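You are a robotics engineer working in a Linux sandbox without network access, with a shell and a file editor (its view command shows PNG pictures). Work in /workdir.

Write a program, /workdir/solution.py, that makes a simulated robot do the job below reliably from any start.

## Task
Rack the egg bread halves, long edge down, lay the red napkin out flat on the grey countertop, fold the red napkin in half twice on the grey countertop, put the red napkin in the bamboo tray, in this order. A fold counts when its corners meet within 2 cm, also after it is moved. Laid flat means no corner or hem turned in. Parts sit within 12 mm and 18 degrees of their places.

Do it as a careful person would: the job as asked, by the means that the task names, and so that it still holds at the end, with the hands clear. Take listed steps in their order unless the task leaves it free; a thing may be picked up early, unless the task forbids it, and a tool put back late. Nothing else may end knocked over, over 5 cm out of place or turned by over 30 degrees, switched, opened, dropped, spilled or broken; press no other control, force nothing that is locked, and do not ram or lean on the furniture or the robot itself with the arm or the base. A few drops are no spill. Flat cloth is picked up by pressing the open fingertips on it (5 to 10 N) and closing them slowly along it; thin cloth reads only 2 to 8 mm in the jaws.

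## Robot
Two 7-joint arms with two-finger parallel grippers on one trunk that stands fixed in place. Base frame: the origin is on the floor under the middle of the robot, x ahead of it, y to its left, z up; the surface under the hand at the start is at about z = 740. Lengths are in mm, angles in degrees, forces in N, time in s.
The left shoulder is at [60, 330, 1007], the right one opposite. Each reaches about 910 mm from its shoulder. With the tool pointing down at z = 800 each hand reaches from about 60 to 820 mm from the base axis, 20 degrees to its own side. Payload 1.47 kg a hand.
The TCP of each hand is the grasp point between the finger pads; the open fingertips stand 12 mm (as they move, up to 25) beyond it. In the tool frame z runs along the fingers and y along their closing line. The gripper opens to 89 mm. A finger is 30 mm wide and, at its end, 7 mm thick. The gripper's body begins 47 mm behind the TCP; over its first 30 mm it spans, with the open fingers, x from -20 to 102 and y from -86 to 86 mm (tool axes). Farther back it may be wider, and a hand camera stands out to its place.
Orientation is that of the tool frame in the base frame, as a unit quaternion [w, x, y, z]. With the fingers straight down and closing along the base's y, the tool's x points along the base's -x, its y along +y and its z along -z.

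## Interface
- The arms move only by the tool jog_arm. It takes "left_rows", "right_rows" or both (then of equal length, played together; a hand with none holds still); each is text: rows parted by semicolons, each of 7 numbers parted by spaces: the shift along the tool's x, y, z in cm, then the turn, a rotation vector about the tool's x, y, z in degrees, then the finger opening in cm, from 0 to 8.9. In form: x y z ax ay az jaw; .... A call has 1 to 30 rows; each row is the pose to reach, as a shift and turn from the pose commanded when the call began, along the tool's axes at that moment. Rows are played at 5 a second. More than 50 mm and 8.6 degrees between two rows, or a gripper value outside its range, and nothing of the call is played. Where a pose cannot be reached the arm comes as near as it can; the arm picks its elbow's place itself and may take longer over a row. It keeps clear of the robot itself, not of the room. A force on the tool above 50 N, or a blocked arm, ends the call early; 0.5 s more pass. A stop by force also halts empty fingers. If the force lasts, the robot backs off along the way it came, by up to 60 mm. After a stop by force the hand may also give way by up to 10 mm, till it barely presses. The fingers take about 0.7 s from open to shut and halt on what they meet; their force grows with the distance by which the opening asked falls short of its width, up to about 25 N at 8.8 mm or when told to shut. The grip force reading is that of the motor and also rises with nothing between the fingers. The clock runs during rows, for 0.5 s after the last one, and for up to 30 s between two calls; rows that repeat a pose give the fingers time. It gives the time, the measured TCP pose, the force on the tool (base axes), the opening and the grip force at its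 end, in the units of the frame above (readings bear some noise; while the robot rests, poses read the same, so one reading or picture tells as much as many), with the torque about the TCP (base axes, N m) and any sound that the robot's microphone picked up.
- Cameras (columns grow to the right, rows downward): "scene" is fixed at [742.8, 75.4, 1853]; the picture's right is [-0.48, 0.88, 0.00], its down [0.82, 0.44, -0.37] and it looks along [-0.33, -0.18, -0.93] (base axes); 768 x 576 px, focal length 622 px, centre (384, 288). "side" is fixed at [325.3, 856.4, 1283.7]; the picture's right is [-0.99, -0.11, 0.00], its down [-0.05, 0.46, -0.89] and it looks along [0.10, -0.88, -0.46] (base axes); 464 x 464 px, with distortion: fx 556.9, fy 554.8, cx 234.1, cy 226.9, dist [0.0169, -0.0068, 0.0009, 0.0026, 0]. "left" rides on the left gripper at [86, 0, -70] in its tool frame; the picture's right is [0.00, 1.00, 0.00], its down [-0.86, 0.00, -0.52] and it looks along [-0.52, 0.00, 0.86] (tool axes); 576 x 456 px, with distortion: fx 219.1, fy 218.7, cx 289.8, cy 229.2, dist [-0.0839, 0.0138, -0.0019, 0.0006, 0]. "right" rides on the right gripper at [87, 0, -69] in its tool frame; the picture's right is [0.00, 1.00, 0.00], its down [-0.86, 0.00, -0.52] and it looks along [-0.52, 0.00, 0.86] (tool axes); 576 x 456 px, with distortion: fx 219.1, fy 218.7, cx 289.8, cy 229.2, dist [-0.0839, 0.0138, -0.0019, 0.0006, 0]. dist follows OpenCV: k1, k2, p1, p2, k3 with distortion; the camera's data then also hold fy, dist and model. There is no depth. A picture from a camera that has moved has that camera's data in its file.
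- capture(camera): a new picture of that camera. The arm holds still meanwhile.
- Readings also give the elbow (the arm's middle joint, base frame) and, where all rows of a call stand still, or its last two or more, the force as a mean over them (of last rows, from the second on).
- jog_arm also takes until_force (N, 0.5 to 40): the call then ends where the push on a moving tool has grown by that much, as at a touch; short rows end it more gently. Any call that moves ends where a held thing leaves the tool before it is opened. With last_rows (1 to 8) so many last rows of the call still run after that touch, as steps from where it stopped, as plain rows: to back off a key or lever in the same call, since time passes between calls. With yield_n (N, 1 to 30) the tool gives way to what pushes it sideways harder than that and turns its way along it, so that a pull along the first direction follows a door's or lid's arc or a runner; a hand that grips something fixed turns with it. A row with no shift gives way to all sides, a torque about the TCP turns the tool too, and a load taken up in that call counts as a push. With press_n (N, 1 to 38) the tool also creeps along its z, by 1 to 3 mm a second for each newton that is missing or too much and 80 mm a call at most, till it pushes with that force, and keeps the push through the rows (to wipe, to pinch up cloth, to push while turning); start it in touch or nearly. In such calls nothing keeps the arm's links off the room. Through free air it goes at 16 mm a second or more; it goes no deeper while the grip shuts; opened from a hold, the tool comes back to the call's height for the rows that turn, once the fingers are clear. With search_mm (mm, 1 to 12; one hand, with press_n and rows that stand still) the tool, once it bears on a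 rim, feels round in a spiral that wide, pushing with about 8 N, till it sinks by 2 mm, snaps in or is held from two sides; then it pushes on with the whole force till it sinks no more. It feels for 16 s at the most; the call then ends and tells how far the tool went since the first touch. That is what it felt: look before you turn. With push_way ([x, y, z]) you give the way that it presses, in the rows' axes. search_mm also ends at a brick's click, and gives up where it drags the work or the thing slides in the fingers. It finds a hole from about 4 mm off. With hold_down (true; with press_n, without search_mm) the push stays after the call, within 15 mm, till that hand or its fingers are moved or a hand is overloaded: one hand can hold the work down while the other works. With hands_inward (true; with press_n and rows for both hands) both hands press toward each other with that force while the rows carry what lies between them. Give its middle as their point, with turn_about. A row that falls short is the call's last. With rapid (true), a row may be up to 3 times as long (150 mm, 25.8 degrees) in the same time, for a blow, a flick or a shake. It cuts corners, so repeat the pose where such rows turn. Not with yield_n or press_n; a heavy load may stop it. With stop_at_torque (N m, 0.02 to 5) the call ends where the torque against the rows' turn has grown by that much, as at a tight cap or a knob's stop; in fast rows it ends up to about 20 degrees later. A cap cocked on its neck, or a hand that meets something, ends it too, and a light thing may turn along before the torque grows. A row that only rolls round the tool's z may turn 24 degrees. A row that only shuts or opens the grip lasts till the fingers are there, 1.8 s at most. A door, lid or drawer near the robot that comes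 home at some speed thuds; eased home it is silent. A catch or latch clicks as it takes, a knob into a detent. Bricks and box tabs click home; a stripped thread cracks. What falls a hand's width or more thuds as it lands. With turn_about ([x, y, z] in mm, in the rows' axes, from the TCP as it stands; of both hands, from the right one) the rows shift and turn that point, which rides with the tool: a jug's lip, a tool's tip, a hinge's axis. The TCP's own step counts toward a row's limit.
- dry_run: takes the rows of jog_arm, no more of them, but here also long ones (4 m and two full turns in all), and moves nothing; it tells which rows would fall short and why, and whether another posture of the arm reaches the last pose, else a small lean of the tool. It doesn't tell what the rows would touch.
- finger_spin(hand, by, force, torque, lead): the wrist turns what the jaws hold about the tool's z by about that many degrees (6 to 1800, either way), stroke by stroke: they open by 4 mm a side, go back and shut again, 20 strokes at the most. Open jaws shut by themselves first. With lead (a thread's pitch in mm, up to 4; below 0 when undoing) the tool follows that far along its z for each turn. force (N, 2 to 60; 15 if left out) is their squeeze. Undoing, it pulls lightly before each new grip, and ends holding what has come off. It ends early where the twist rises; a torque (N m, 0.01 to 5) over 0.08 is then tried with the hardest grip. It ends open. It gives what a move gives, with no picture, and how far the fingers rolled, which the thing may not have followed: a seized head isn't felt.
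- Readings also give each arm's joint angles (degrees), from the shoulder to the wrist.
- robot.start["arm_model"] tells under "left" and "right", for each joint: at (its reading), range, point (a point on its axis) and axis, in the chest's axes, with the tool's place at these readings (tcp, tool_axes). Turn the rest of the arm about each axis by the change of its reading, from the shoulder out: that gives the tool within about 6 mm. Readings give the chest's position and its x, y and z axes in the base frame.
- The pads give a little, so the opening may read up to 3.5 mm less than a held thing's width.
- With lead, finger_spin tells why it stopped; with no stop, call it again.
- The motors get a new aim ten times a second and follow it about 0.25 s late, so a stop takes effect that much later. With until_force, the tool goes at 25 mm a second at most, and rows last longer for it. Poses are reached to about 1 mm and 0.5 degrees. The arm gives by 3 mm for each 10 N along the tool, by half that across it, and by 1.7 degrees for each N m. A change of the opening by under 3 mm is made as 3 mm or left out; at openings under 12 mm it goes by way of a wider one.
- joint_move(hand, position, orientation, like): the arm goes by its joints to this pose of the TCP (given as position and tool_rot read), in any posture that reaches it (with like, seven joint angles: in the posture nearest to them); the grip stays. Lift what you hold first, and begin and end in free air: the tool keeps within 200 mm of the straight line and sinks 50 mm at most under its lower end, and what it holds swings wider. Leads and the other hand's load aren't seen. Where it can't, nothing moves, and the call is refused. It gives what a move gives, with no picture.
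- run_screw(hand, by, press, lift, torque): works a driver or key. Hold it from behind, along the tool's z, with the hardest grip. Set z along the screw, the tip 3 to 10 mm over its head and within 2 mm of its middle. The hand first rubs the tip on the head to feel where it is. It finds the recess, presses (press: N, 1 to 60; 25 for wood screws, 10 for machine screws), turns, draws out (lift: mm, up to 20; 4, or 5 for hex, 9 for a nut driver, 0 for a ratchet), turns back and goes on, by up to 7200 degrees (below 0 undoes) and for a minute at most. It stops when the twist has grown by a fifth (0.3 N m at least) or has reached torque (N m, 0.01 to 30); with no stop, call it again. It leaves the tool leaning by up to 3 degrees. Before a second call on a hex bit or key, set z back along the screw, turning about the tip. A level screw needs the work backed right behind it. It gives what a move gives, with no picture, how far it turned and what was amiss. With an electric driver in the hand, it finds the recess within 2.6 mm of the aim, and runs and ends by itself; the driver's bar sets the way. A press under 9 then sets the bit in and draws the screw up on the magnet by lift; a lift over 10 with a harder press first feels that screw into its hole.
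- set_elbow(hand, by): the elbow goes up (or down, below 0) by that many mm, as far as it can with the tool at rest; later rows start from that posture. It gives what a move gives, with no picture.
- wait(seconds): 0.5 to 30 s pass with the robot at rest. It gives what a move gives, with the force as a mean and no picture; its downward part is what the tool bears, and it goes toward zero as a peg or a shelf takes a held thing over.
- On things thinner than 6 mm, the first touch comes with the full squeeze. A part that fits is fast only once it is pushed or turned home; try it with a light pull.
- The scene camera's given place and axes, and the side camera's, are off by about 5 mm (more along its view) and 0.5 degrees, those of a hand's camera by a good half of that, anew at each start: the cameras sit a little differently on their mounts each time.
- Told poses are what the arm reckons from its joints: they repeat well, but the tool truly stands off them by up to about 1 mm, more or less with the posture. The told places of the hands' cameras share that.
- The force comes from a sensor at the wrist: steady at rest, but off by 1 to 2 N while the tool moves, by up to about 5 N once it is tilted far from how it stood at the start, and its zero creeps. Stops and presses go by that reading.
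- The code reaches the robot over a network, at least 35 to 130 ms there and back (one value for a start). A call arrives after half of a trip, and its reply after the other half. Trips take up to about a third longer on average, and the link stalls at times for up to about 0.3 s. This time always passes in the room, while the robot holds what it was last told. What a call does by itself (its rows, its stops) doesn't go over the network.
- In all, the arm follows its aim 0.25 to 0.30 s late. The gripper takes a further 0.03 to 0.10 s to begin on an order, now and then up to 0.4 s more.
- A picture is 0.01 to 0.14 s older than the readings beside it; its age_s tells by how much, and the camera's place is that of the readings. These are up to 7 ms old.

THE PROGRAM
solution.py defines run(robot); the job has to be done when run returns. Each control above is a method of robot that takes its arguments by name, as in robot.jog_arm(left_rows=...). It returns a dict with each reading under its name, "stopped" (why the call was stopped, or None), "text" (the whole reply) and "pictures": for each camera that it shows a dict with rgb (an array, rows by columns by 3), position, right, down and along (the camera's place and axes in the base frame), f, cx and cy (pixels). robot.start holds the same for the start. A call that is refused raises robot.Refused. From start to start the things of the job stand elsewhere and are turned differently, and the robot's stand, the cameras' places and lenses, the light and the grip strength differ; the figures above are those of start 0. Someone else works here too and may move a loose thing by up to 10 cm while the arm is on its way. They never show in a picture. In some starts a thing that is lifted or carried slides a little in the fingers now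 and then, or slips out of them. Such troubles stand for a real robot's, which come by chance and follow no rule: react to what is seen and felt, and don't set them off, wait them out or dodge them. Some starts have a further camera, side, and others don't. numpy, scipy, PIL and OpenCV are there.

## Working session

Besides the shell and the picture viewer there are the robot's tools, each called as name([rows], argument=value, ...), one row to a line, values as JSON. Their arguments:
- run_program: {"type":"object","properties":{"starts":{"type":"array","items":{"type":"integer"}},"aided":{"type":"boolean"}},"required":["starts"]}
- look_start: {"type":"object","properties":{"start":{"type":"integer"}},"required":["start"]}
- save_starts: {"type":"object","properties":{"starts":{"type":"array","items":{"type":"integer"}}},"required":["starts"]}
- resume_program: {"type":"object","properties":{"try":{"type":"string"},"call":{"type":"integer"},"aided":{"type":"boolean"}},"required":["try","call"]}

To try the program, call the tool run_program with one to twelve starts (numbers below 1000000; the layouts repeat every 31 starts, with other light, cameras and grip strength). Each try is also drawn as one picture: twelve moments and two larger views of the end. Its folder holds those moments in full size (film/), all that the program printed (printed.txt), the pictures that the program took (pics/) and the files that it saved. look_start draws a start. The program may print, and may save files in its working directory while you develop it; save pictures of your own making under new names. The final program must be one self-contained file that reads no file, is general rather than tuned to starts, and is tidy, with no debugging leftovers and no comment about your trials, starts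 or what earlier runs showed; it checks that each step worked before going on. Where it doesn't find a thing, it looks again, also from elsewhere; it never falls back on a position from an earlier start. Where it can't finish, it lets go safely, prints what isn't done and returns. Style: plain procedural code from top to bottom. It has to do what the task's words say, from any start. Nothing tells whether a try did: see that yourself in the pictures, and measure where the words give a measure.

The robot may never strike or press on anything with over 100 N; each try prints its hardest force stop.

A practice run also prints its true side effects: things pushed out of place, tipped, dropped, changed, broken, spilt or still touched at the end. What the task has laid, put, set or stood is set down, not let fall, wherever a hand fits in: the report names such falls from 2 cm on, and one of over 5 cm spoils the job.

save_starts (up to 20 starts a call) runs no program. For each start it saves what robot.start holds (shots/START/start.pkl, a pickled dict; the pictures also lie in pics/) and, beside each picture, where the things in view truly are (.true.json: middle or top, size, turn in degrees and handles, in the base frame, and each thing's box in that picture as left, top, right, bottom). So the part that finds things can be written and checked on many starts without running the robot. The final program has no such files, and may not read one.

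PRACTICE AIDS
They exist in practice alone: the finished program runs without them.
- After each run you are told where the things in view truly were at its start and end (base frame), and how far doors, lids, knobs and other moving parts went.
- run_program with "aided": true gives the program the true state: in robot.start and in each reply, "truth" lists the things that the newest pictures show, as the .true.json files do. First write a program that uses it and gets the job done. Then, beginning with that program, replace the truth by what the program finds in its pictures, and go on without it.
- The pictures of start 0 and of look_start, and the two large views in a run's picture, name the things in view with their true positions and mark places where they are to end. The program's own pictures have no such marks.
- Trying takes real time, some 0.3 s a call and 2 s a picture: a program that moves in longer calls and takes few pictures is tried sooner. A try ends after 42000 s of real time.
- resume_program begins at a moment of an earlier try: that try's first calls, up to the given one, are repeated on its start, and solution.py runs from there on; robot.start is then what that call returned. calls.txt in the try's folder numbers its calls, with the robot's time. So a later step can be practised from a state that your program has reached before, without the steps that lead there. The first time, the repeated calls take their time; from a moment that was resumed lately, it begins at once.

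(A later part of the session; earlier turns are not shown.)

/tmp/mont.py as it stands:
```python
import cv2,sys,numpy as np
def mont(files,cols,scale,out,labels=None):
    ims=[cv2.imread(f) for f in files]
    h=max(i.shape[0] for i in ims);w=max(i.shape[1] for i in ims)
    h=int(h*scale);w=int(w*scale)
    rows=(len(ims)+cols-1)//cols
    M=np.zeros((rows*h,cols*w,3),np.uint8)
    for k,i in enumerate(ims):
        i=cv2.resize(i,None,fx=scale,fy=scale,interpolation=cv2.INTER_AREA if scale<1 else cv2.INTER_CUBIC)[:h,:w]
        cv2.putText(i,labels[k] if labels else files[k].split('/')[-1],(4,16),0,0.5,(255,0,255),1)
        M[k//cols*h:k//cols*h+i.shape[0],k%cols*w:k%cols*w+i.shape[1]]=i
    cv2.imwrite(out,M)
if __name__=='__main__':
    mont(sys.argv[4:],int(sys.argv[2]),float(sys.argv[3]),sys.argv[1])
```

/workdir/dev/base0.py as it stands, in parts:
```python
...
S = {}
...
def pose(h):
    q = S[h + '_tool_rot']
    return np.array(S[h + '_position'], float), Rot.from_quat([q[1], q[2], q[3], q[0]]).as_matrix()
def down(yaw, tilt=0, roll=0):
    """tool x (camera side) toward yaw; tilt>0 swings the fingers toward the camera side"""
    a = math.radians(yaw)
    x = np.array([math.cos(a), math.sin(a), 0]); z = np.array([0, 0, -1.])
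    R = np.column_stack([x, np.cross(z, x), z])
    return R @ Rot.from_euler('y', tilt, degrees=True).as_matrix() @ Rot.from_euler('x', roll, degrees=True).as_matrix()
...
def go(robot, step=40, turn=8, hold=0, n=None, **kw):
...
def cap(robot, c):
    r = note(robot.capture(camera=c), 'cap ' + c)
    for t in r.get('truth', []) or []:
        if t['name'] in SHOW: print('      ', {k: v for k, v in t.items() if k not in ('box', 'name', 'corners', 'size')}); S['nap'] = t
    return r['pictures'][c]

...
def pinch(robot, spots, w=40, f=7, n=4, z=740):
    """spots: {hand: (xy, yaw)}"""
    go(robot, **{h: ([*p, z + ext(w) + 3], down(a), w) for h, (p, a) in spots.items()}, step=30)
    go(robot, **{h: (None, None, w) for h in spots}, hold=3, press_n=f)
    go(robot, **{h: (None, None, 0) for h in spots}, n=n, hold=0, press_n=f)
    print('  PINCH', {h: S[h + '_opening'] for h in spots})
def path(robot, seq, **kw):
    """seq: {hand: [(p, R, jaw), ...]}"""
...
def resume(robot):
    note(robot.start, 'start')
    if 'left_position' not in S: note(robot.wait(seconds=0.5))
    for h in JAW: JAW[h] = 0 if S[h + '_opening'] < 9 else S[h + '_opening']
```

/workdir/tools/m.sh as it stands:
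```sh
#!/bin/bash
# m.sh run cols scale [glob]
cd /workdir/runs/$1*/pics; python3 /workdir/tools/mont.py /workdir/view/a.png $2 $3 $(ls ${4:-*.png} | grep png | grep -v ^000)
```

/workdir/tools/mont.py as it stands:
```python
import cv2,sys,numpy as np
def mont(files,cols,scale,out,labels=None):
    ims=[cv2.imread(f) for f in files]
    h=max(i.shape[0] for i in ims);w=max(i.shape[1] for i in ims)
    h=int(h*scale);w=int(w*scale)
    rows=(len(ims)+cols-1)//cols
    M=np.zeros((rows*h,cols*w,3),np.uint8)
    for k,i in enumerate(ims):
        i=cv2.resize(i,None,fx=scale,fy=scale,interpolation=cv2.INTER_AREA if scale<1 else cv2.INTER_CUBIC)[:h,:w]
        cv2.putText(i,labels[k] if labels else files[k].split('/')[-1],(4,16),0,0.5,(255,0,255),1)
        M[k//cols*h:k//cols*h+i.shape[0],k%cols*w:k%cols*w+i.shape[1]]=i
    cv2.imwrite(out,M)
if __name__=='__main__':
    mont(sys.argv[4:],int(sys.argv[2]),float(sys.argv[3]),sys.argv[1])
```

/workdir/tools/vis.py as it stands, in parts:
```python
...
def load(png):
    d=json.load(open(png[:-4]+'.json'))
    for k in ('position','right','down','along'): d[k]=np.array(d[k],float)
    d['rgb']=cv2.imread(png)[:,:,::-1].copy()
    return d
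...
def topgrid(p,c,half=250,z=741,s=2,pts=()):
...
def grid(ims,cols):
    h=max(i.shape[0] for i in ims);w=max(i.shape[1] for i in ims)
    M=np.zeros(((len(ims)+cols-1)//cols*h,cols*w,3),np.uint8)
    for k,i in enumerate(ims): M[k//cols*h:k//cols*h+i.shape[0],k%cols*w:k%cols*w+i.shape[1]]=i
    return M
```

```bash
cd /workdir; head -30 runs/007_start0/printed.txt | cut -c1-180; tools/m.sh 007 4 0.62
```

```text
[  260.8s real, sim 29.8] start stopped=None pics=[]
[  312.1s real, sim 33.4] jog ['left', 'right'] 12 stopped=None pics=[]
     left [270.1, 238.0, 1069.1] err [ 0.1  0.  -0.9] F [0.1, -1.4, 0.0] jaw 2.0 7.0 q [31.8, -49.9, -4.9, 139.3, -3.6, 90.3, 28.6]
     right [269.9, -39.6, 1069.6] err [-0.1 -1.6 -0.4] F [-0.2, 1.4, -0.4] jaw 2.0 13.0 q [47.1, -23.5, 5.6, 123.0, 2.3, 80.5, 51.9]
[  316.0s real, sim None] cap side stopped=None pics=['side']
       {'centre': [249.0, 97.0, 927.0], 'top_z': 1061.0, 'own_corners': [[277.0, -61.0, 774.0], [241.0, 253.0, 767.0], [290.0, 240.0, 1024.0], [282.0, -40.0, 1046.0]], 'lies_open':
[  371.6s real, sim 37.5] path ['left', 'right'] 16 stopped=None pics=[]
     left [651.2, 238.7, 775.2] err [1.2 0.7 0.2] F [0.5, -1.1, -0.1] jaw 2.0 7.6
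     right [651.0, -38.0, 775.3] err [1.  0.  0.3] F [-0.2, 0.9, 0.1] jaw 2.0 12.6
[  374.6s real, sim None] cap side stopped=None pics=['side']
       {'centre': [504.0, 100.0, 743.0], 'top_z': 766.0, 'own_corners': [[339.0, -62.0, 752.0], [345.0, 267.0, 741.0], [674.0, 241.0, 747.0], [663.0, -38.0, 751.0]], 'lies_open': 0
[  377.6s real, sim None] cap scene stopped=None pics=['scene']
       {'centre': [504.0, 100.0, 743.0], 'top_z': 767.0, 'own_corners': [[339.0, -62.0, 752.0], [345.0, 267.0, 741.0], [675.0, 240.0, 745.0], [663.0, -38.0, 752.0]], 'lies_open': 0
[  393.8s real, sim 39.0] jog ['left', 'right'] 2 stopped=None pics=[]
     left [679.6, 238.6, 767.9] err [-0.4  0.6 -0.1] F [0.2, -0.6, 0.2] jaw 2.0 7.6 q [19.7, 45.0, -14.6, 86.9, 13.7, 49.7, 0.4]
     right [679.5, -38.5, 767.1] err [-0.5 -0.5 -0.9] F [-0.5, 1.2, -0.2] jaw 2.0 13.2 q [27.2, 57.5, -3.3, 62.9, 3.1, 60.0, 24.1]
[  396.4s real, sim None] cap left stopped=None pics=['left']
       {'centre': [532.0, 100.0, 742.0], 'top_z': 759.0, 'own_corners': [[366.0, -62.0, 752.0], [373.0, 267.0, 741.0], [704.0, 241.0, 741.0], [692.0, -39.0, 744.0]], 'lies_open': 0
[  399.8s real, sim None] cap right stopped=None pics=['right']
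       {'centre': [532.0, 100.0, 742.0], 'top_z': 760.0, 'own_corners': [[366.0, -62.0, 752.0], [373.0, 267.0, 741.0], [704.0, 241.0, 741.0], [692.0, -39.0, 744.0]], 'lies_open': 0
[  415.4s real, sim 40.8] jog ['left', 'right'] 4 stopped=None pics=[]
     left [679.9, 255.7, 768.7] err [-0.1 -0.3  0.7] F [0.4, 0.6, 0.4] jaw 45.6 0.0 q [18.4, 44.7, -14.8, 87.5, 13.5, 49.7, -1.1]
     right [680.3, -55.6, 768.9] err [0.3 0.4 0.9] F [-0.3, 0.2, -0.1] jaw 45.2 0.0 q [26.0, 55.4, -3.4, 66.5, 3.1, 58.3, 22.3]
[  417.8s real, sim None] cap left stopped=None pics=['left']
       {'centre': [532.0, 99.0, 741.0], 'top_z': 755.0, 'own_corners': [[366.0, -62.0, 752.0], [373.0, 267.0, 741.0], [705.0, 240.0, 746.0], [692.0, -57.0, 742.0]], 'lies_open': 0.
[  420.1s real, sim None] cap right stopped=None pics=['right']
       {'centre': [532.0, 99.0, 741.0], 'top_z': 755.0, 'own_corners': [[366.0, -62.0, 752.0], [373.0, 267.0, 741.0], [705.0, 240.0, 746.0], [692.0, -57.0, 742.0]], 'lies_open': 0.
[  429.6s real, sim 42.6] jog ['left', 'right'] 3 stopped=None pics=[]
     left [679.8, 256.0, 849.8] err [-0.2  0.  -0.2] F [0.3, 0.3, 0.1] jaw 45.6 0.0 q [18.9, 37.5, -16.0, 85.1, 11.1, 58.9, 0.3]
     right [679.3, -55.8, 850.3] err [-0.7  0.2  0.3] F [-0.4, 0.2, 0.0] jaw 45.2 0.1 q [26.0, 48.8, -3.4, 64.4, 2.7, 66.5, 22.5]
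```

View /workdir/view/a.png

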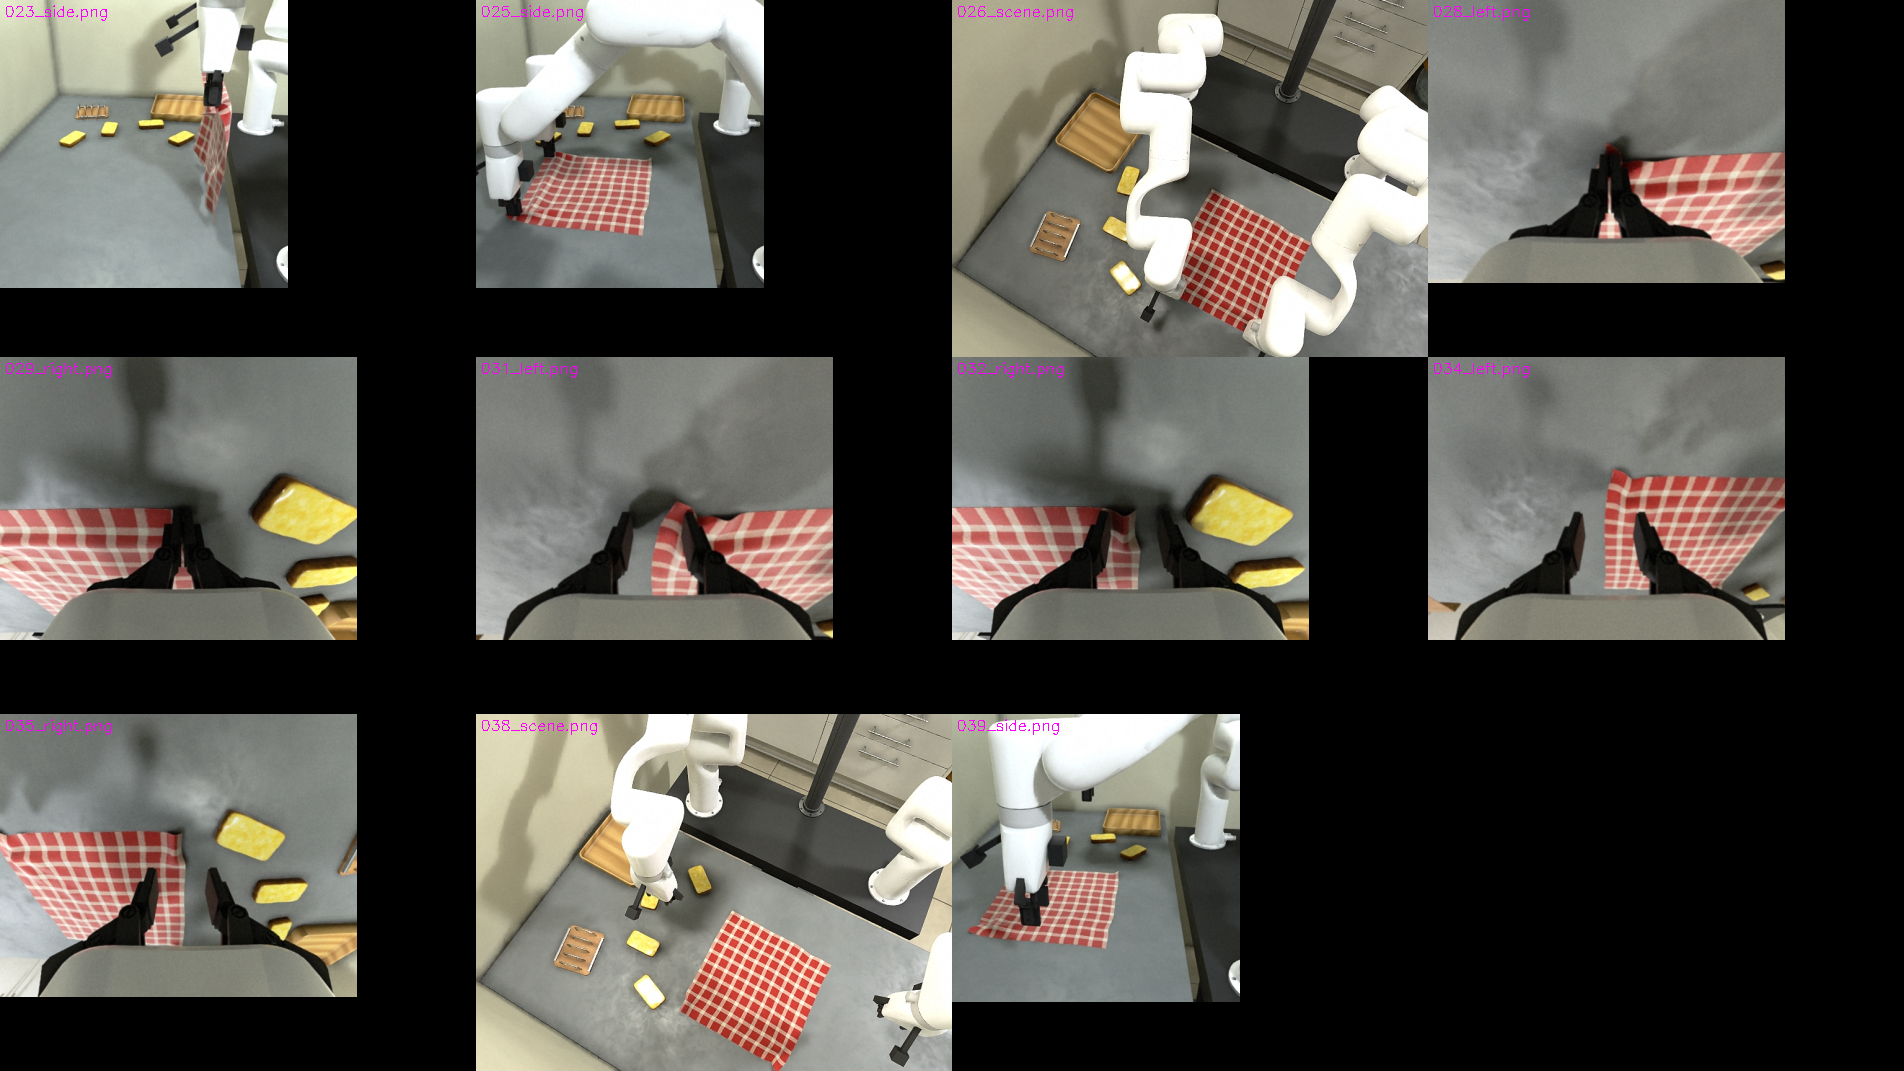

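```bash
cd /workdir; python3 - <<'E'
import sys; sys.path.insert(0,'/workdir/tools')
from vis import *
C=[[366.0, -62.0, 752.0], [373.0, 267.0, 741.0], [706.0, 250.0, 745.0], [692.0, -57.0, 742.0]]
d='/workdir/runs/007_start0/pics/'
a=topgrid(load(d+'038_scene.png'),(535,100),200,pts=C)
b=topgrid(load(d+'034_left.png'),(690,230),50,s=4,pts=C)
c=topgrid(load(d+'035_right.png'),(680,-40),50,s=4,pts=C)
e=cv2.resize(cv2.imread(d+'039_side.png')[230:400,0:300],None,fx=2.3,fy=2.3,interpolation=cv2.INTER_CUBIC)
cv2.imwrite('/workdir/view/a.png',np.hstack([a,grid([np.hstack([b,c]),e],1)]))
E
```

```text
(no output)
```

View /workdir/view/a.png

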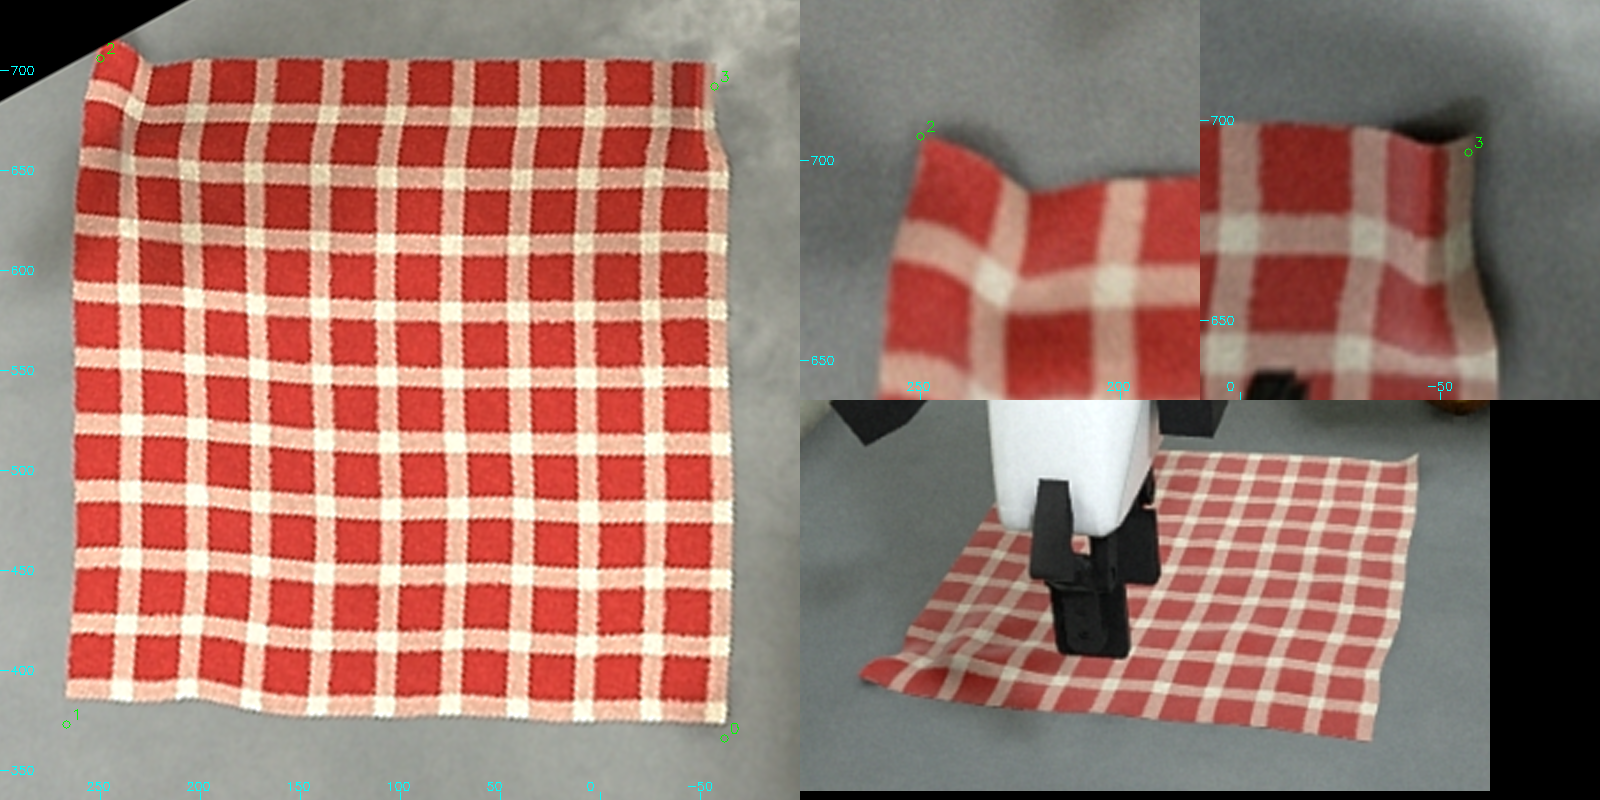

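```bash
cd /workdir; tail -3 runs/007_start0/calls.txt; cat > dev/e4.py <<'E'
def run(robot):
    resume(robot)
    A = np.array([538, 247]); B = np.array([531, -47])
    go(robot, left=([*A, 850], down(89), 40), right=([*B, 850], down(-91), 40))
    cap(robot, 'left'); cap(robot, 'right')
    pinch(robot, {'left': (A, 89), 'right': (B, -91)})
    cap(robot, 'left'); cap(robot, 'right')
    go(robot, left=([440, 247, 960], down(90)), right=([440, -47, 960], down(-90)), step=20, hold=2)
    cap(robot, 'left'); cap(robot, 'side')
    xs = np.linspace(440, 640, 13)[1:]; zs = np.linspace(960, 772, 13)[1:]; ts = np.linspace(0, 25, 13)[1:]
    def R(yaw, t): return Rot.from_euler('y', t, degrees=True).as_matrix() @ down(yaw)
    path(robot, {'left': [([x, 247, z], R(90, t), 0) for x, z, t in zip(xs, zs, ts)], 'right': [([x, -47, z], R(-90, t), 0) for x, z, t in zip(xs, zs, ts)]})
    cap(robot, 'side')
    go(robot, left=([670, 247, 769], None), right=([670, -47, 769], None), step=15)
    cap(robot, 'side'); cap(robot, 'left')
    go(robot, left=([670, 247, 773], None, 18), right=([670, -47, 773], None, 18), hold=1)
    go(robot, left=([700, 247, 820], None), right=([700, -47, 820], None), step=20)
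    cap(robot, 'side'); cap(robot, 'left')
    go(robot, left=([480, 400, 950], down(0)), right=([480, -220, 950], down(0)))
    cap(robot, 'scene'); cap(robot, 'side')
E
cat dev/base0.py dev/e4.py > solution.py
```

```text
31 45.3 s jog_arm
32 45.5 s capture
33 45.6 s capture
```

resume_program(try="007_start0", call=31, aided=true)

```text
start 0: the program ran to its end; ended at 75 s after 23 calls; force stops 0; side effects: none; picture: runs/008_start0/film.png
truly, at the start (base frame, mm): toast rack middle [685.0, -398.0, 761.0], turned -78.0 degrees; egg bread half middle [324.0, -199.0, 748.0], turned 51.0 degrees; egg bread half middle [438.0, -300.0, 748.0], turned 13.0 degrees; egg bread half middle [690.0, -153.0, 748.0], turned -110.0 degrees; egg bread half middle [582.0, -242.0, 748.0], turned -88.0 degrees; red napkin middle [486.0, -54.0, 755.0], its own corners [[443.0, -83.0, 741.0], [381.0, -41.0, 755.0], [501.0, 114.0, 741.0], [588.0, -142.0, 741.0]], 37% lying open; grey countertop top [548.0, 153.0, 740.0], turned 90.0 degrees; napkin tray top [336.0, -463.0, 745.0], turned -91.0 degrees; bamboo tray middle [336.0, -463.0, 755.0], turned -91.0 degrees
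truly, at the end (base frame, mm): toast rack middle [685.0, -398.0, 761.0], turned -78.0 degrees; egg bread half middle [324.0, -199.0, 748.0], turned 51.0 degrees; egg bread half middle [438.0, -300.0, 748.0], turned 13.0 degrees; egg bread half middle [690.0, -153.0, 748.0], turned -110.0 degrees; egg bread half middle [582.0, -242.0, 748.0], turned -88.0 degrees; red napkin middle [566.0, 99.0, 742.0], its own corners [[478.0, -66.0, 749.0], [487.0, 265.0, 742.0], [492.0, 264.0, 741.0], [498.0, -68.0, 742.0]], 51% lying open; grey countertop top [548.0, 153.0, 740.0], turned 90.0 degrees; napkin tray top [336.0, -463.0, 745.0], turned -91.0 degrees; bamboo tray middle [336.0, -463.0, 755.0], turned -91.0 degrees
 112.4]
[  293.1s real, sim None] cap side stopped=None pics=['side']
       {'centre': [565.0, 99.0, 744.0], 'top_z': 778.0, 'own_corners': [[478.0, -67.0, 749.0], [487.0, 265.0, 742.0], [492.0, 264.0, 741.0], [498.0, -68.0, 742.0]], 'lies_open': 0.49}
[  295.9s real, sim None] cap left stopped=None pics=['left']
       {'centre': [565.0, 99.0, 744.0], 'top_z': 778.0, 'own_corners': [[478.0, -67.0, 749.0], [487.0, 265.0, 742.0], [492.0, 264.0, 741.0], [498.0, -68.0, 742.0]], 'lies_open': 0.49}
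[  314.3s real, sim 70.0] jog ['left', 'right'] 2 stopped=None pics=[]
     left [658.8, 247.3, 772.8] err [-11.2   0.3  -0.2] F [-0.1, 0.1, 0.0] jaw 8.4 0.0 q [11.3, 68.4, -12.3, 41.3, 13.2, 96.4, 93.1]
     right [624.4, -48.4, 785.3] err [-45.6  -1.4  12.3] F [-0.4, 0.2, -0.1] jaw 8.0 0.0 q [23.6, 76.2, -3.1, 24.3, 11.7, 100.9, 112.3]
[  327.9s real, sim 71.5] jog ['left', 'right'] 5 stopped=None pics=[]
     left [667.0, 247.3, 782.1] err [-33.    0.3 -37.9] F [0.2, 0.1, 0.0] jaw 17.6 0.1 q [9.5, 74.6, -11.6, 28.0, 13.0, 102.9, 94.3]
     right [625.0, -49.2, 785.1] err [-75.   -2.2 -34.9] F [-0.2, -0.1, -0.3] jaw 18.0 0.1 q [23.4, 75.8, -2.4, 25.0, 11.0, 100.6, 112.3]
[  330.2s real, sim None] cap side stopped=None pics=['side']
       {'centre': [566.0, 99.0, 743.0], 'top_z': 775.0, 'own_corners': [[478.0, -67.0, 749.0], [487.0, 265.0, 742.0], [492.0, 264.0, 741.0], [498.0, -68.0, 742.0]], 'lies_open': 0.5}
[  332.7s real, sim None] cap left stopped=None pics=['left']
       {'centre': [566.0, 99.0, 743.0], 'top_z': 775.0, 'own_corners': [[478.0, -67.0, 749.0], [487.0, 265.0, 742.0], [492.0, 264.0, 741.0], [498.0, -68.0, 742.0]], 'lies_open': 0.5}
[  351.0s real, sim 75.1] jog ['left', 'right'] 12 stopped=None pics=[]
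     left [479.6, 399.7, 949.4] err [-0.4 -0.3 -0.6] F [0.4, 0.3, 0.0] jaw 17.6 0.0 q [5.4, -7.6, -14.3, 128.1, -2.3, 59.1, -7.7]
     right [479.3, -219.5, 950.0] err [-0.7  0.5  0. ] F [-0.2, 0.0, -0.2] jaw 18.0 0.1 q [11.2, -5.7, 3.4, 126.1, 0.4, 59.6, 14.5]
[  353.1s real, sim None] cap scene stopped=None pics=['scene']
       {'centre': [566.0, 99.0, 742.0], 'top_z': 757.0, 'own_corners': [[478.0, -66.0, 749.0], [487.0, 265.0, 742.0], [492.0, 264.0, 741.0], [498.0, -68.0, 742.0]], 'lies_open': 0.51}
[  354.2s real, sim None] cap side stopped=None pics=['side']
       {'centre': [566.0, 99.0, 742.0], 'top_z': 757.0, 'own_corners': [[478.0, -66.0, 749.0], [487.0, 265.0, 742.0], [492.0, 264.0, 741.0], [498.0, -68.0, 742.0]], 'lies_open': 0.51}
```

```bash
cd /workdir; cat > tools/p.sh <<'E'
#!/bin/bash
# compact view of printed
sed -E "s/ q \[.*//; s/stopped=None//; s/pics=\[[^]]*\]//; s/\.0([],])/\1/g; s/'//g; s/ +/ /g" /workdir/runs/$1*/printed.txt | awk '!( /centre/ && $0==last ) {print} /centre/ {last=$0}' | grep -v "cap " | cut -c1-170
E
chmod +x tools/p.sh; tools/p.sh 008 | head -32; tools/m.sh 008 5 0.55
```

```text
[ 108.8s real, sim 45.3] start 
[ 115.5s real, sim 49] jog [left, right] 12 
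 left [538.5, 246.1, 851] err [ 0.5 -0.9 1. ] F [-0.2, 0.2, -0.1] jaw 39.6 0.0
 right [532.1, -46.9, 850.6] err [1.1 0.1 0.6] F [-0.2, 0.1, 0.2] jaw 39.2 0.0
 {centre: [532, 100, 741], top_z: 754, own_corners: [[366, -62, 752], [373, 267, 741], [706, 250, 745], [692, -57, 742]], lies_open: 0.95}
[ 122.0s real, sim 50.7] jog [left, right] 3 
 left [538.8, 246.9, 767.2] err [ 0.8 -0.1 0.1] F [-0.2, -0.1, -0.1] jaw 39.6 0.1
 right [530.8, -47.1, 767] err [-0.2 -0.1 -0.1] F [-0.3, 0.1, -0.3] jaw 39.2 0.1
[ 129.8s real, sim 52.2] jog [left, right] 1 
 left [539.2, 246.7, 764.8] err [ 0.4 -0.2 -2.4] F [-0.6, 0.5, 7.8] jaw 40.0 1.4
 right [532, -46.3, 764.9] err [ 1.2 0.8 -2.1] F [-1.8, -0.9, 8] jaw 39.2 1.1
[ 191.4s real, sim 59.5] jog [left, right] 4 
 left [538.9, 246.8, 765.3] err [-0.3 0.1 0.5] F [-1.3, 0.7, 6.9] jaw 2.4 12.1
 right [532.4, -46, 765.4] err [0.4 0.3 0.5] F [-0.4, -0.2, 7.1] jaw 2.0 24.4
 PINCH {left: 2.4, right: 2.0}
 {centre: [536, 99, 742], top_z: 764, own_corners: [[386, -67, 749], [393, 267, 741], [689, 262, 743], [678, -67, 741]], lies_open: 0.88}
[ 229.4s real, sim 63.1] jog [left, right] 11 
 left [439.9, 247.3, 956.3] err [-0.1 0.3 -3.7] F [0.4, 0.1, -0.1] jaw 2.4 12.1
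 right [439.1, -46.4, 955.9] err [-0.9 0.6 -4.1] F [-0.2, 0.1, -0.3] jaw 2.0 25.0
 {centre: [440, 99, 857], top_z: 948, own_corners: [[432, -68, 784], [432, 263, 780], [438, 264, 780], [446, -63, 783]], lies_open: 0.1}
 {centre: [439, 99, 857], top_z: 948, own_corners: [[428, -68, 784], [433, 263, 780], [439, 264, 780], [442, -63, 783]], lies_open: 0.1}
[ 270.3s real, sim 66.8] path [left, right] 12 
 left [639.4, 247.6, 771.4] err [-0.6 0.6 -0.6] F [0.7, 0.4, -0.2] jaw 2.0 12.6
 right [623.4, -48, 785.6] err [-16.6 -1. 13.6] F [-0.4, 0.1, -0.5] jaw 2.0 25.1
 {centre: [563, 98, 744], top_z: 779, own_corners: [[479, -67, 750], [480, 261, 741], [488, 262, 741], [498, -68, 742]], lies_open: 0.47}
[ 289.6s real, sim 68.2] jog [left, right] 4 
 left [647.5, 248.3, 770.8] err [-22.5 1.3 1.8] F [-0.4, 0.3, 0.3] jaw 2.0 11.8
 right [624.1, -47.5, 785.3] err [-45.9 -0.5 16.3] F [-0.2, 0.2, -0.3] jaw 2.0 25.2
 {centre: [565, 99, 744], top_z: 778, own_corners: [[478, -67, 749], [487, 265, 742], [492, 264, 741], [498, -68, 742]], lies_open: 0.49}
[ 314.3s real, sim 70] jog [left, right] 2 
 left [658.8, 247.3, 772.8] err [-11.2 0.3 -0.2] F [-0.1, 0.1, 0] jaw 8.4 0.0
 right [624.4, -48.4, 785.3] err [-45.6 -1.4 12.3] F [-0.4, 0.2, -0.1] jaw 8.0 0.0
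```

View /workdir/view/a.png

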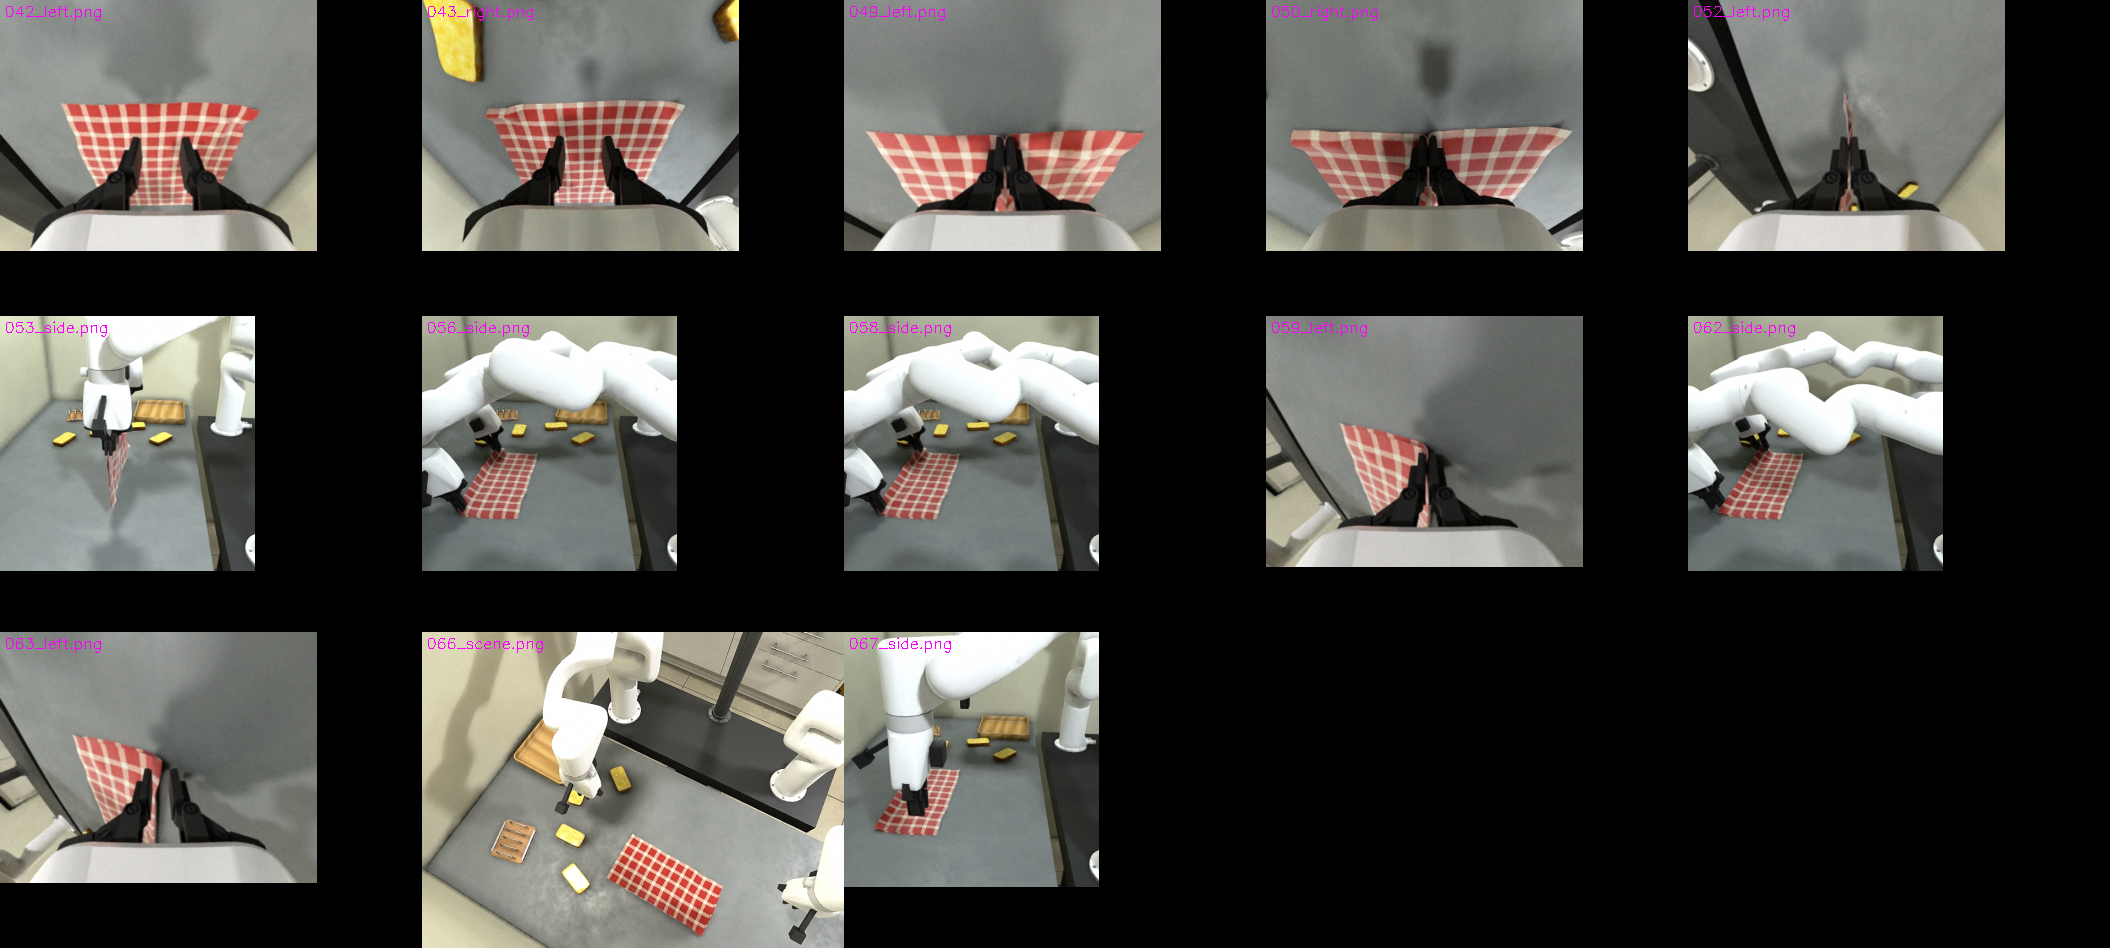

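```bash
cd /workdir; grep -n "63.1\|59.5" runs/008_start0/calls.txt; cat >> dev/base0.py <<'E'
def lean(R, d, t):
    """hand leads along horizontal direction d by t degrees"""
    return Rot.from_rotvec(np.cross([0, 0, 1], [d[0], d[1], 0]) * t, degrees=True).as_matrix() @ R
E
cat > dev/e5.py <<'E'
def run(robot):
    resume(robot)
    go(robot, left=([660, 247, 950], down(90)), right=([660, -47, 950], down(-90)), step=25, hold=2)
    xs = np.linspace(660, 440, 13)[1:]; zs = np.linspace(950, 772, 13)[1:]; ts = np.linspace(0, 25, 13)[1:]
    d = [-1, 0]
    path(robot, {'left': [([x, 247, z], lean(down(90), d, t), 0) for x, z, t in zip(xs, zs, ts)], 'right': [([x, -47, z], lean(down(-90), d, t), 0) for x, z, t in zip(xs, zs, ts)]})
    cap(robot, 'side')
    go(robot, left=([390, 247, 769], None), right=([390, -47, 769], None), step=15)
    cap(robot, 'side')
    go(robot, left=([390, 247, 773], None, 18), right=([390, -47, 773], None, 18), hold=2)
    go(robot, left=([360, 247, 820], None), right=([360, -47, 820], None), step=20)
    cap(robot, 'side')
    go(robot, left=([480, 400, 950], down(0)), right=([460, 100, 900], down(0), 50))
    cap(robot, 'right')
    C = np.array(S['nap']['own_corners']); c = np.array([C[:, 0].mean() - 82, C[:, 1].mean()])
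    pinch(robot, {'right': (c, 0)}, w=50)
    cap(robot, 'right')
    go(robot, right=([c[0], 200, 950], down(0)), step=20, hold=2)
    cap(robot, 'side'); cap(robot, 'right'); cap(robot, 'left')
    ys = np.linspace(200, -20, 13)[1:]; d = [0, -1]
    path(robot, {'right': [([c[0], y, z], lean(down(0), d, t), 0) for y, z, t in zip(ys, zs, ts)]})
    cap(robot, 'side')
    go(robot, right=([c[0], -70, 771], None), step=15)
    cap(robot, 'side'); cap(robot, 'right')
    go(robot, right=([c[0], -70, 775], None, 22), hold=2)
    go(robot, right=([c[0], -100, 820], None), step=20)
    go(robot, right=([c[0], -20, 900], down(0), 50))
    cap(robot, 'side'); cap(robot, 'right')
E
cat dev/base0.py dev/e5.py > solution.py
```

```text
37:37 59.5 s jog_arm
40:40 63.1 s jog_arm
```

resume_program(try="008_start0", call=40, aided=true)

```text
start 0: the program ran to its end; ended at 104 s after 28 calls; force stops 0; side effects: none; picture: runs/009_start0/film.png
truly, at the start (base frame, mm): toast rack middle [685.0, -398.0, 761.0], turned -78.0 degrees; egg bread half middle [324.0, -199.0, 748.0], turned 51.0 degrees; egg bread half middle [438.0, -300.0, 748.0], turned 13.0 degrees; egg bread half middle [690.0, -153.0, 748.0], turned -110.0 degrees; egg bread half middle [582.0, -242.0, 748.0], turned -88.0 degrees; red napkin middle [486.0, -54.0, 755.0], its own corners [[443.0, -83.0, 741.0], [381.0, -41.0, 755.0], [501.0, 114.0, 741.0], [588.0, -142.0, 741.0]], 37% lying open; grey countertop top [548.0, 153.0, 740.0], turned 90.0 degrees; napkin tray top [336.0, -463.0, 745.0], turned -91.0 degrees; bamboo tray middle [336.0, -463.0, 755.0], turned -91.0 degrees
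truly, at the end (base frame, mm): toast rack middle [685.0, -398.0, 761.0], turned -78.0 degrees; egg bread half middle [324.0, -199.0, 748.0], turned 51.0 degrees; egg bread half middle [438.0, -300.0, 748.0], turned 13.0 degrees; egg bread half middle [690.0, -153.0, 748.0], turned -110.0 degrees; egg bread half middle [582.0, -242.0, 748.0], turned -88.0 degrees; red napkin middle [458.0, 34.0, 754.0], its own corners [[428.0, 5.0, 741.0], [430.0, 170.0, 750.0], [543.0, 94.0, 741.0], [518.0, 78.0, 741.0]], 27% lying open; grey countertop top [548.0, 153.0, 740.0], turned 90.0 degrees; napkin tray top [336.0, -463.0, 745.0], turned -91.0 degrees
.0], [509.0, 231.0, 741.0], [537.0, 211.0, 769.0], [532.0, 183.0, 764.0]], 'lies_open': 0.15}
[  420.4s real, sim None] cap left stopped=None pics=['left']
       {'centre': [461.0, 196.0, 822.0], 'top_z': 939.0, 'own_corners': [[440.0, 104.0, 741.0], [509.0, 231.0, 741.0], [537.0, 211.0, 769.0], [532.0, 183.0, 764.0]], 'lies_open': 0.15}
[  458.1s real, sim 97.2] path ['right'] 12 stopped=None pics=[]
     right [469.5, -19.7, 770.9] err [ 0.2  0.3 -1.1] F [0.0, 0.5, -0.4] jaw 2.0 25.2
[  461.7s real, sim None] cap side stopped=None pics=['side']
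       {'centre': [461.0, 83.0, 755.0], 'top_z': 792.0, 'own_corners': [[429.0, 55.0, 740.0], [449.0, 216.0, 745.0], [546.0, 140.0, 741.0], [524.0, 118.0, 743.0]], 'lies_open': 0.26}
[  480.8s real, sim 99.0] jog ['right'] 4 stopped=None pics=[]
     right [469.6, -70.1, 771.6] err [ 0.4 -0.1  0.6] F [-0.1, 0.3, -0.2] jaw 2.0 25.1 q [46.2, 20.7, -19.1, 130.0, 61.4, 33.1, -24.9]
[  483.4s real, sim None] cap side stopped=None pics=['side']
       {'centre': [458.0, 34.0, 755.0], 'top_z': 790.0, 'own_corners': [[428.0, 5.0, 740.0], [428.0, 169.0, 752.0], [542.0, 93.0, 741.0], [518.0, 78.0, 741.0]], 'lies_open': 0.26}
[  486.1s real, sim None] cap right stopped=None pics=['right']
       {'centre': [458.0, 34.0, 755.0], 'top_z': 790.0, 'own_corners': [[428.0, 5.0, 740.0], [428.0, 169.0, 752.0], [542.0, 93.0, 741.0], [518.0, 78.0, 741.0]], 'lies_open': 0.26}
[  497.4s real, sim 100.6] jog ['right'] 1 stopped=None pics=[]
     right [469.1, -69.9, 774.3] err [-0.1  0.1 -0.7] F [0.0, 0.1, -0.5] jaw 22.0 0.1 q [46.3, 20.3, -19.3, 130.1, 60.8, 33.2, -24.3]
[  502.9s real, sim 101.9] jog ['right'] 3 stopped=None pics=[]
     right [468.4, -99.8, 820.4] err [-0.9  0.2  0.4] F [-0.2, 0.3, -0.5] jaw 22.0 0.1 q [45.9, 11.2, -23.4, 133.8, 50.5, 36.8, -18.5]
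[  506.5s real, sim 103.4] jog ['right'] 4 stopped=None pics=[]
     right [469.8, -20.5, 900.3] err [ 0.6 -0.5  0.3] F [-0.3, 0.4, 0.0] jaw 50.0 0.2 q [61.3, 13.4, -25.8, 113.3, 7.0, 54.6, 32.3]
[  508.2s real, sim None] cap side stopped=None pics=['side']
       {'centre': [458.0, 34.0, 754.0], 'top_z': 790.0, 'own_corners': [[428.0, 5.0, 741.0], [430.0, 170.0, 750.0], [543.0, 94.0, 741.0], [518.0, 78.0, 741.0]], 'lies_open': 0.27}
[  509.2s real, sim None] cap right stopped=None pics=['right']
       {'centre': [458.0, 34.0, 754.0], 'top_z': 790.0, 'own_corners': [[428.0, 5.0, 741.0], [430.0, 170.0, 750.0], [543.0, 94.0, 741.0], [518.0, 78.0, 741.0]], 'lies_open': 0.27}
```

```bash
cd /workdir; tools/p.sh 009 | grep -E "centre|PINCH|sim" | head -26; tools/m.sh 009 5 0.55; cat runs/009_start0/calls.txt | tail -28 | tr '\n' ';'
```

```text
[ 144.3s real, sim 63.1] start 
[ 170.6s real, sim 66] jog [left, right] 9 
[ 214.0s real, sim 70.2] path [left, right] 12 
 {centre: [523, 98, 742], top_z: 766, own_corners: [[598, -71, 741], [597, 263, 741], [601, 264, 749], [599, -68, 744]], lies_open: 0.49}
[ 234.5s real, sim 71.9] jog [left, right] 4 
 {centre: [474, 99, 742], top_z: 762, own_corners: [[551, -69, 741], [550, 264, 741], [552, 266, 748], [551, -66, 744]], lies_open: 0.5}
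[ 250.0s real, sim 73.4] jog [left, right] 1 
[ 273.3s real, sim 76.3] jog [left, right] 3 
 {centre: [474, 99, 741], top_z: 749, own_corners: [[551, -69, 741], [550, 264, 741], [553, 266, 748], [551, -66, 744]], lies_open: 0.5}
[ 280.7s real, sim 79.6] jog [left, right] 12 
[ 287.6s real, sim 81.5] jog [right] 5 
[ 300.5s real, sim 83] jog [right] 1 
[ 373.3s real, sim 90.1] jog [right] 4 
 PINCH {right: 4.0}
 {centre: [473, 99, 744], top_z: 779, own_corners: [[540, -58, 741], [547, 250, 741], [548, 249, 748], [540, -52, 743]], lies_open: 0.43}
[ 412.8s real, sim 93.6] jog [right] 11 
 {centre: [461, 196, 822], top_z: 939, own_corners: [[440, 104, 741], [509, 231, 741], [537, 213, 769], [532, 184, 764]], lies_open: 0.15}
 {centre: [461, 196, 822], top_z: 939, own_corners: [[440, 104, 741], [509, 231, 741], [537, 211, 769], [532, 183, 764]], lies_open: 0.15}
[ 458.1s real, sim 97.2] path [right] 12 
 {centre: [461, 83, 755], top_z: 792, own_corners: [[429, 55, 740], [449, 216, 745], [546, 140, 741], [524, 118, 743]], lies_open: 0.26}
[ 480.8s real, sim 99] jog [right] 4 
 {centre: [458, 34, 755], top_z: 790, own_corners: [[428, 5, 740], [428, 169, 752], [542, 93, 741], [518, 78, 741]], lies_open: 0.26}
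[ 497.4s real, sim 100.6] jog [right] 1 
[ 502.9s real, sim 101.9] jog [right] 3 
[ 506.5s real, sim 103.4] jog [right] 4 
 {centre: [458, 34, 754], top_z: 790, own_corners: [[428, 5, 741], [430, 170, 750], [543, 94, 741], [518, 78, 741]], lies_open: 0.27}
41 66.0 s jog_arm;42 70.2 s jog_arm;43 70.4 s capture;44 71.9 s jog_arm;45 72.1 s capture;46 73.4 s jog_arm;47 76.3 s jog_arm;48 76.5 s capture;49 79.6 s jog_arm;50 79.8 s capture;51 81.5 s jog_arm;52 83.0 s jog_arm;53 90.1 s jog_arm;54 90.3 s capture;55 93.6 s jog_arm;56 93.7 s capture;57 93.9 s capture;58 94.0 s capture;59 97.2 s jog_arm;60 97.4 s capture;61 99.0 s jog_arm;62 99.1 s capture;63 99.3 s capture;64 100.6 s jog_arm;65 101.9 s jog_arm;66 103.4 s jog_arm;67 103.6 s capture;68 103.7 s capture;
```

View /workdir/view/a.png

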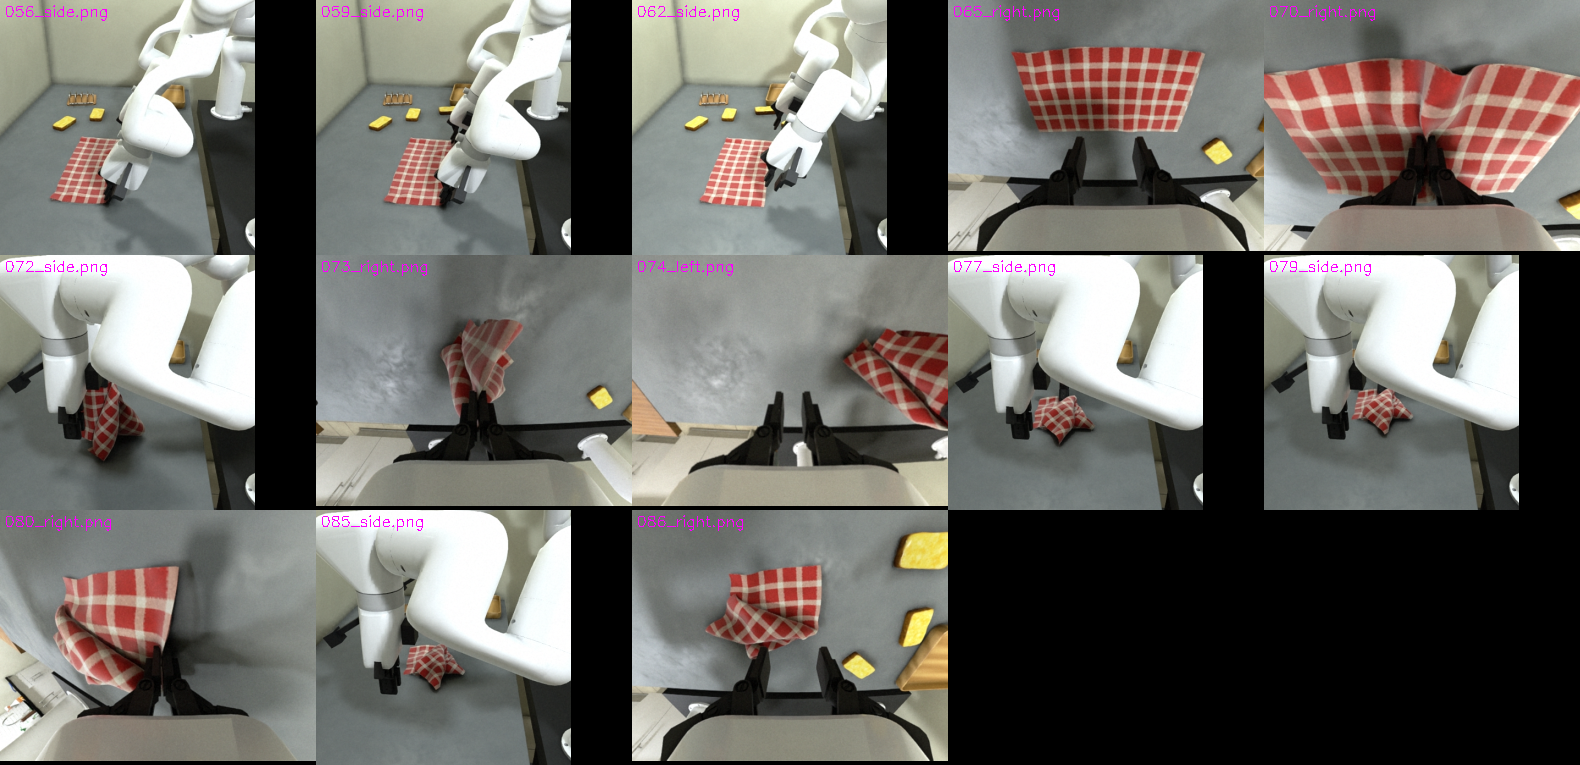

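```bash
cd /workdir; tools/p.sh 009 | sed -n 21,32p; cat > dev/e6.py <<'E'
def run(robot):
    resume(robot)
    A = np.array([536, 98]); B = np.array([400, 98])
    go(robot, left=([*A, 850], down(0), 70), right=([*B, 850], down(0), 70), step=50) if 0 else None
    go(robot, right=([*A, 850], down(0), 70))
    pinch(robot, {'right': (A, 0)}, w=70, f=9)
    cap(robot, 'right')
    go(robot, right=(None, None, 0), hold=3)
    for dz in (15, 20, 30, 40):
        go(robot, right=(pose('right')[0] + [0, 0, dz], None), step=10)
        cap(robot, 'right')
E
cat dev/base0.py dev/e6.py > solution.py
```

```text
 left [480.1, 400.2, 949.9] err [ 0.1 0.2 -0.1] F [0.3, 0.5, -0.1] jaw 18.0 0.1
 right [459.3, 100.4, 899.1] err [-0.7 0.4 -0.9] F [-0.1, 0, -0.3] jaw 50.0 0.0
[ 287.6s real, sim 81.5] jog [right] 5 
 right [470.6, 98.9, 766.8] err [1.4 0.2 1. ] F [-0.1, -0.2, -0.5] jaw 50.0 0.1
[ 300.5s real, sim 83] jog [right] 1 
 right [470.7, 99.1, 763.8] err [ 0.1 0.2 -3. ] F [-1.4, -0.3, 7.5] jaw 50.4 0.9
[ 373.3s real, sim 90.1] jog [right] 4 
 right [471.5, 100, 765.9] err [0.8 0.9 2.1] F [-0.5, 0.6, 7] jaw 4.0 2.7
 PINCH {right: 4.0}
 {centre: [473, 99, 744], top_z: 779, own_corners: [[540, -58, 741], [547, 250, 741], [548, 249, 748], [540, -52, 743]], lies_open: 0.43}
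[ 412.8s real, sim 93.6] jog [right] 11 
 right [468.1, 198.7, 944.8] err [-1.1 -1.3 -5.2] F [-0.3, 0, -0.7] jaw 2.0 24.5
```

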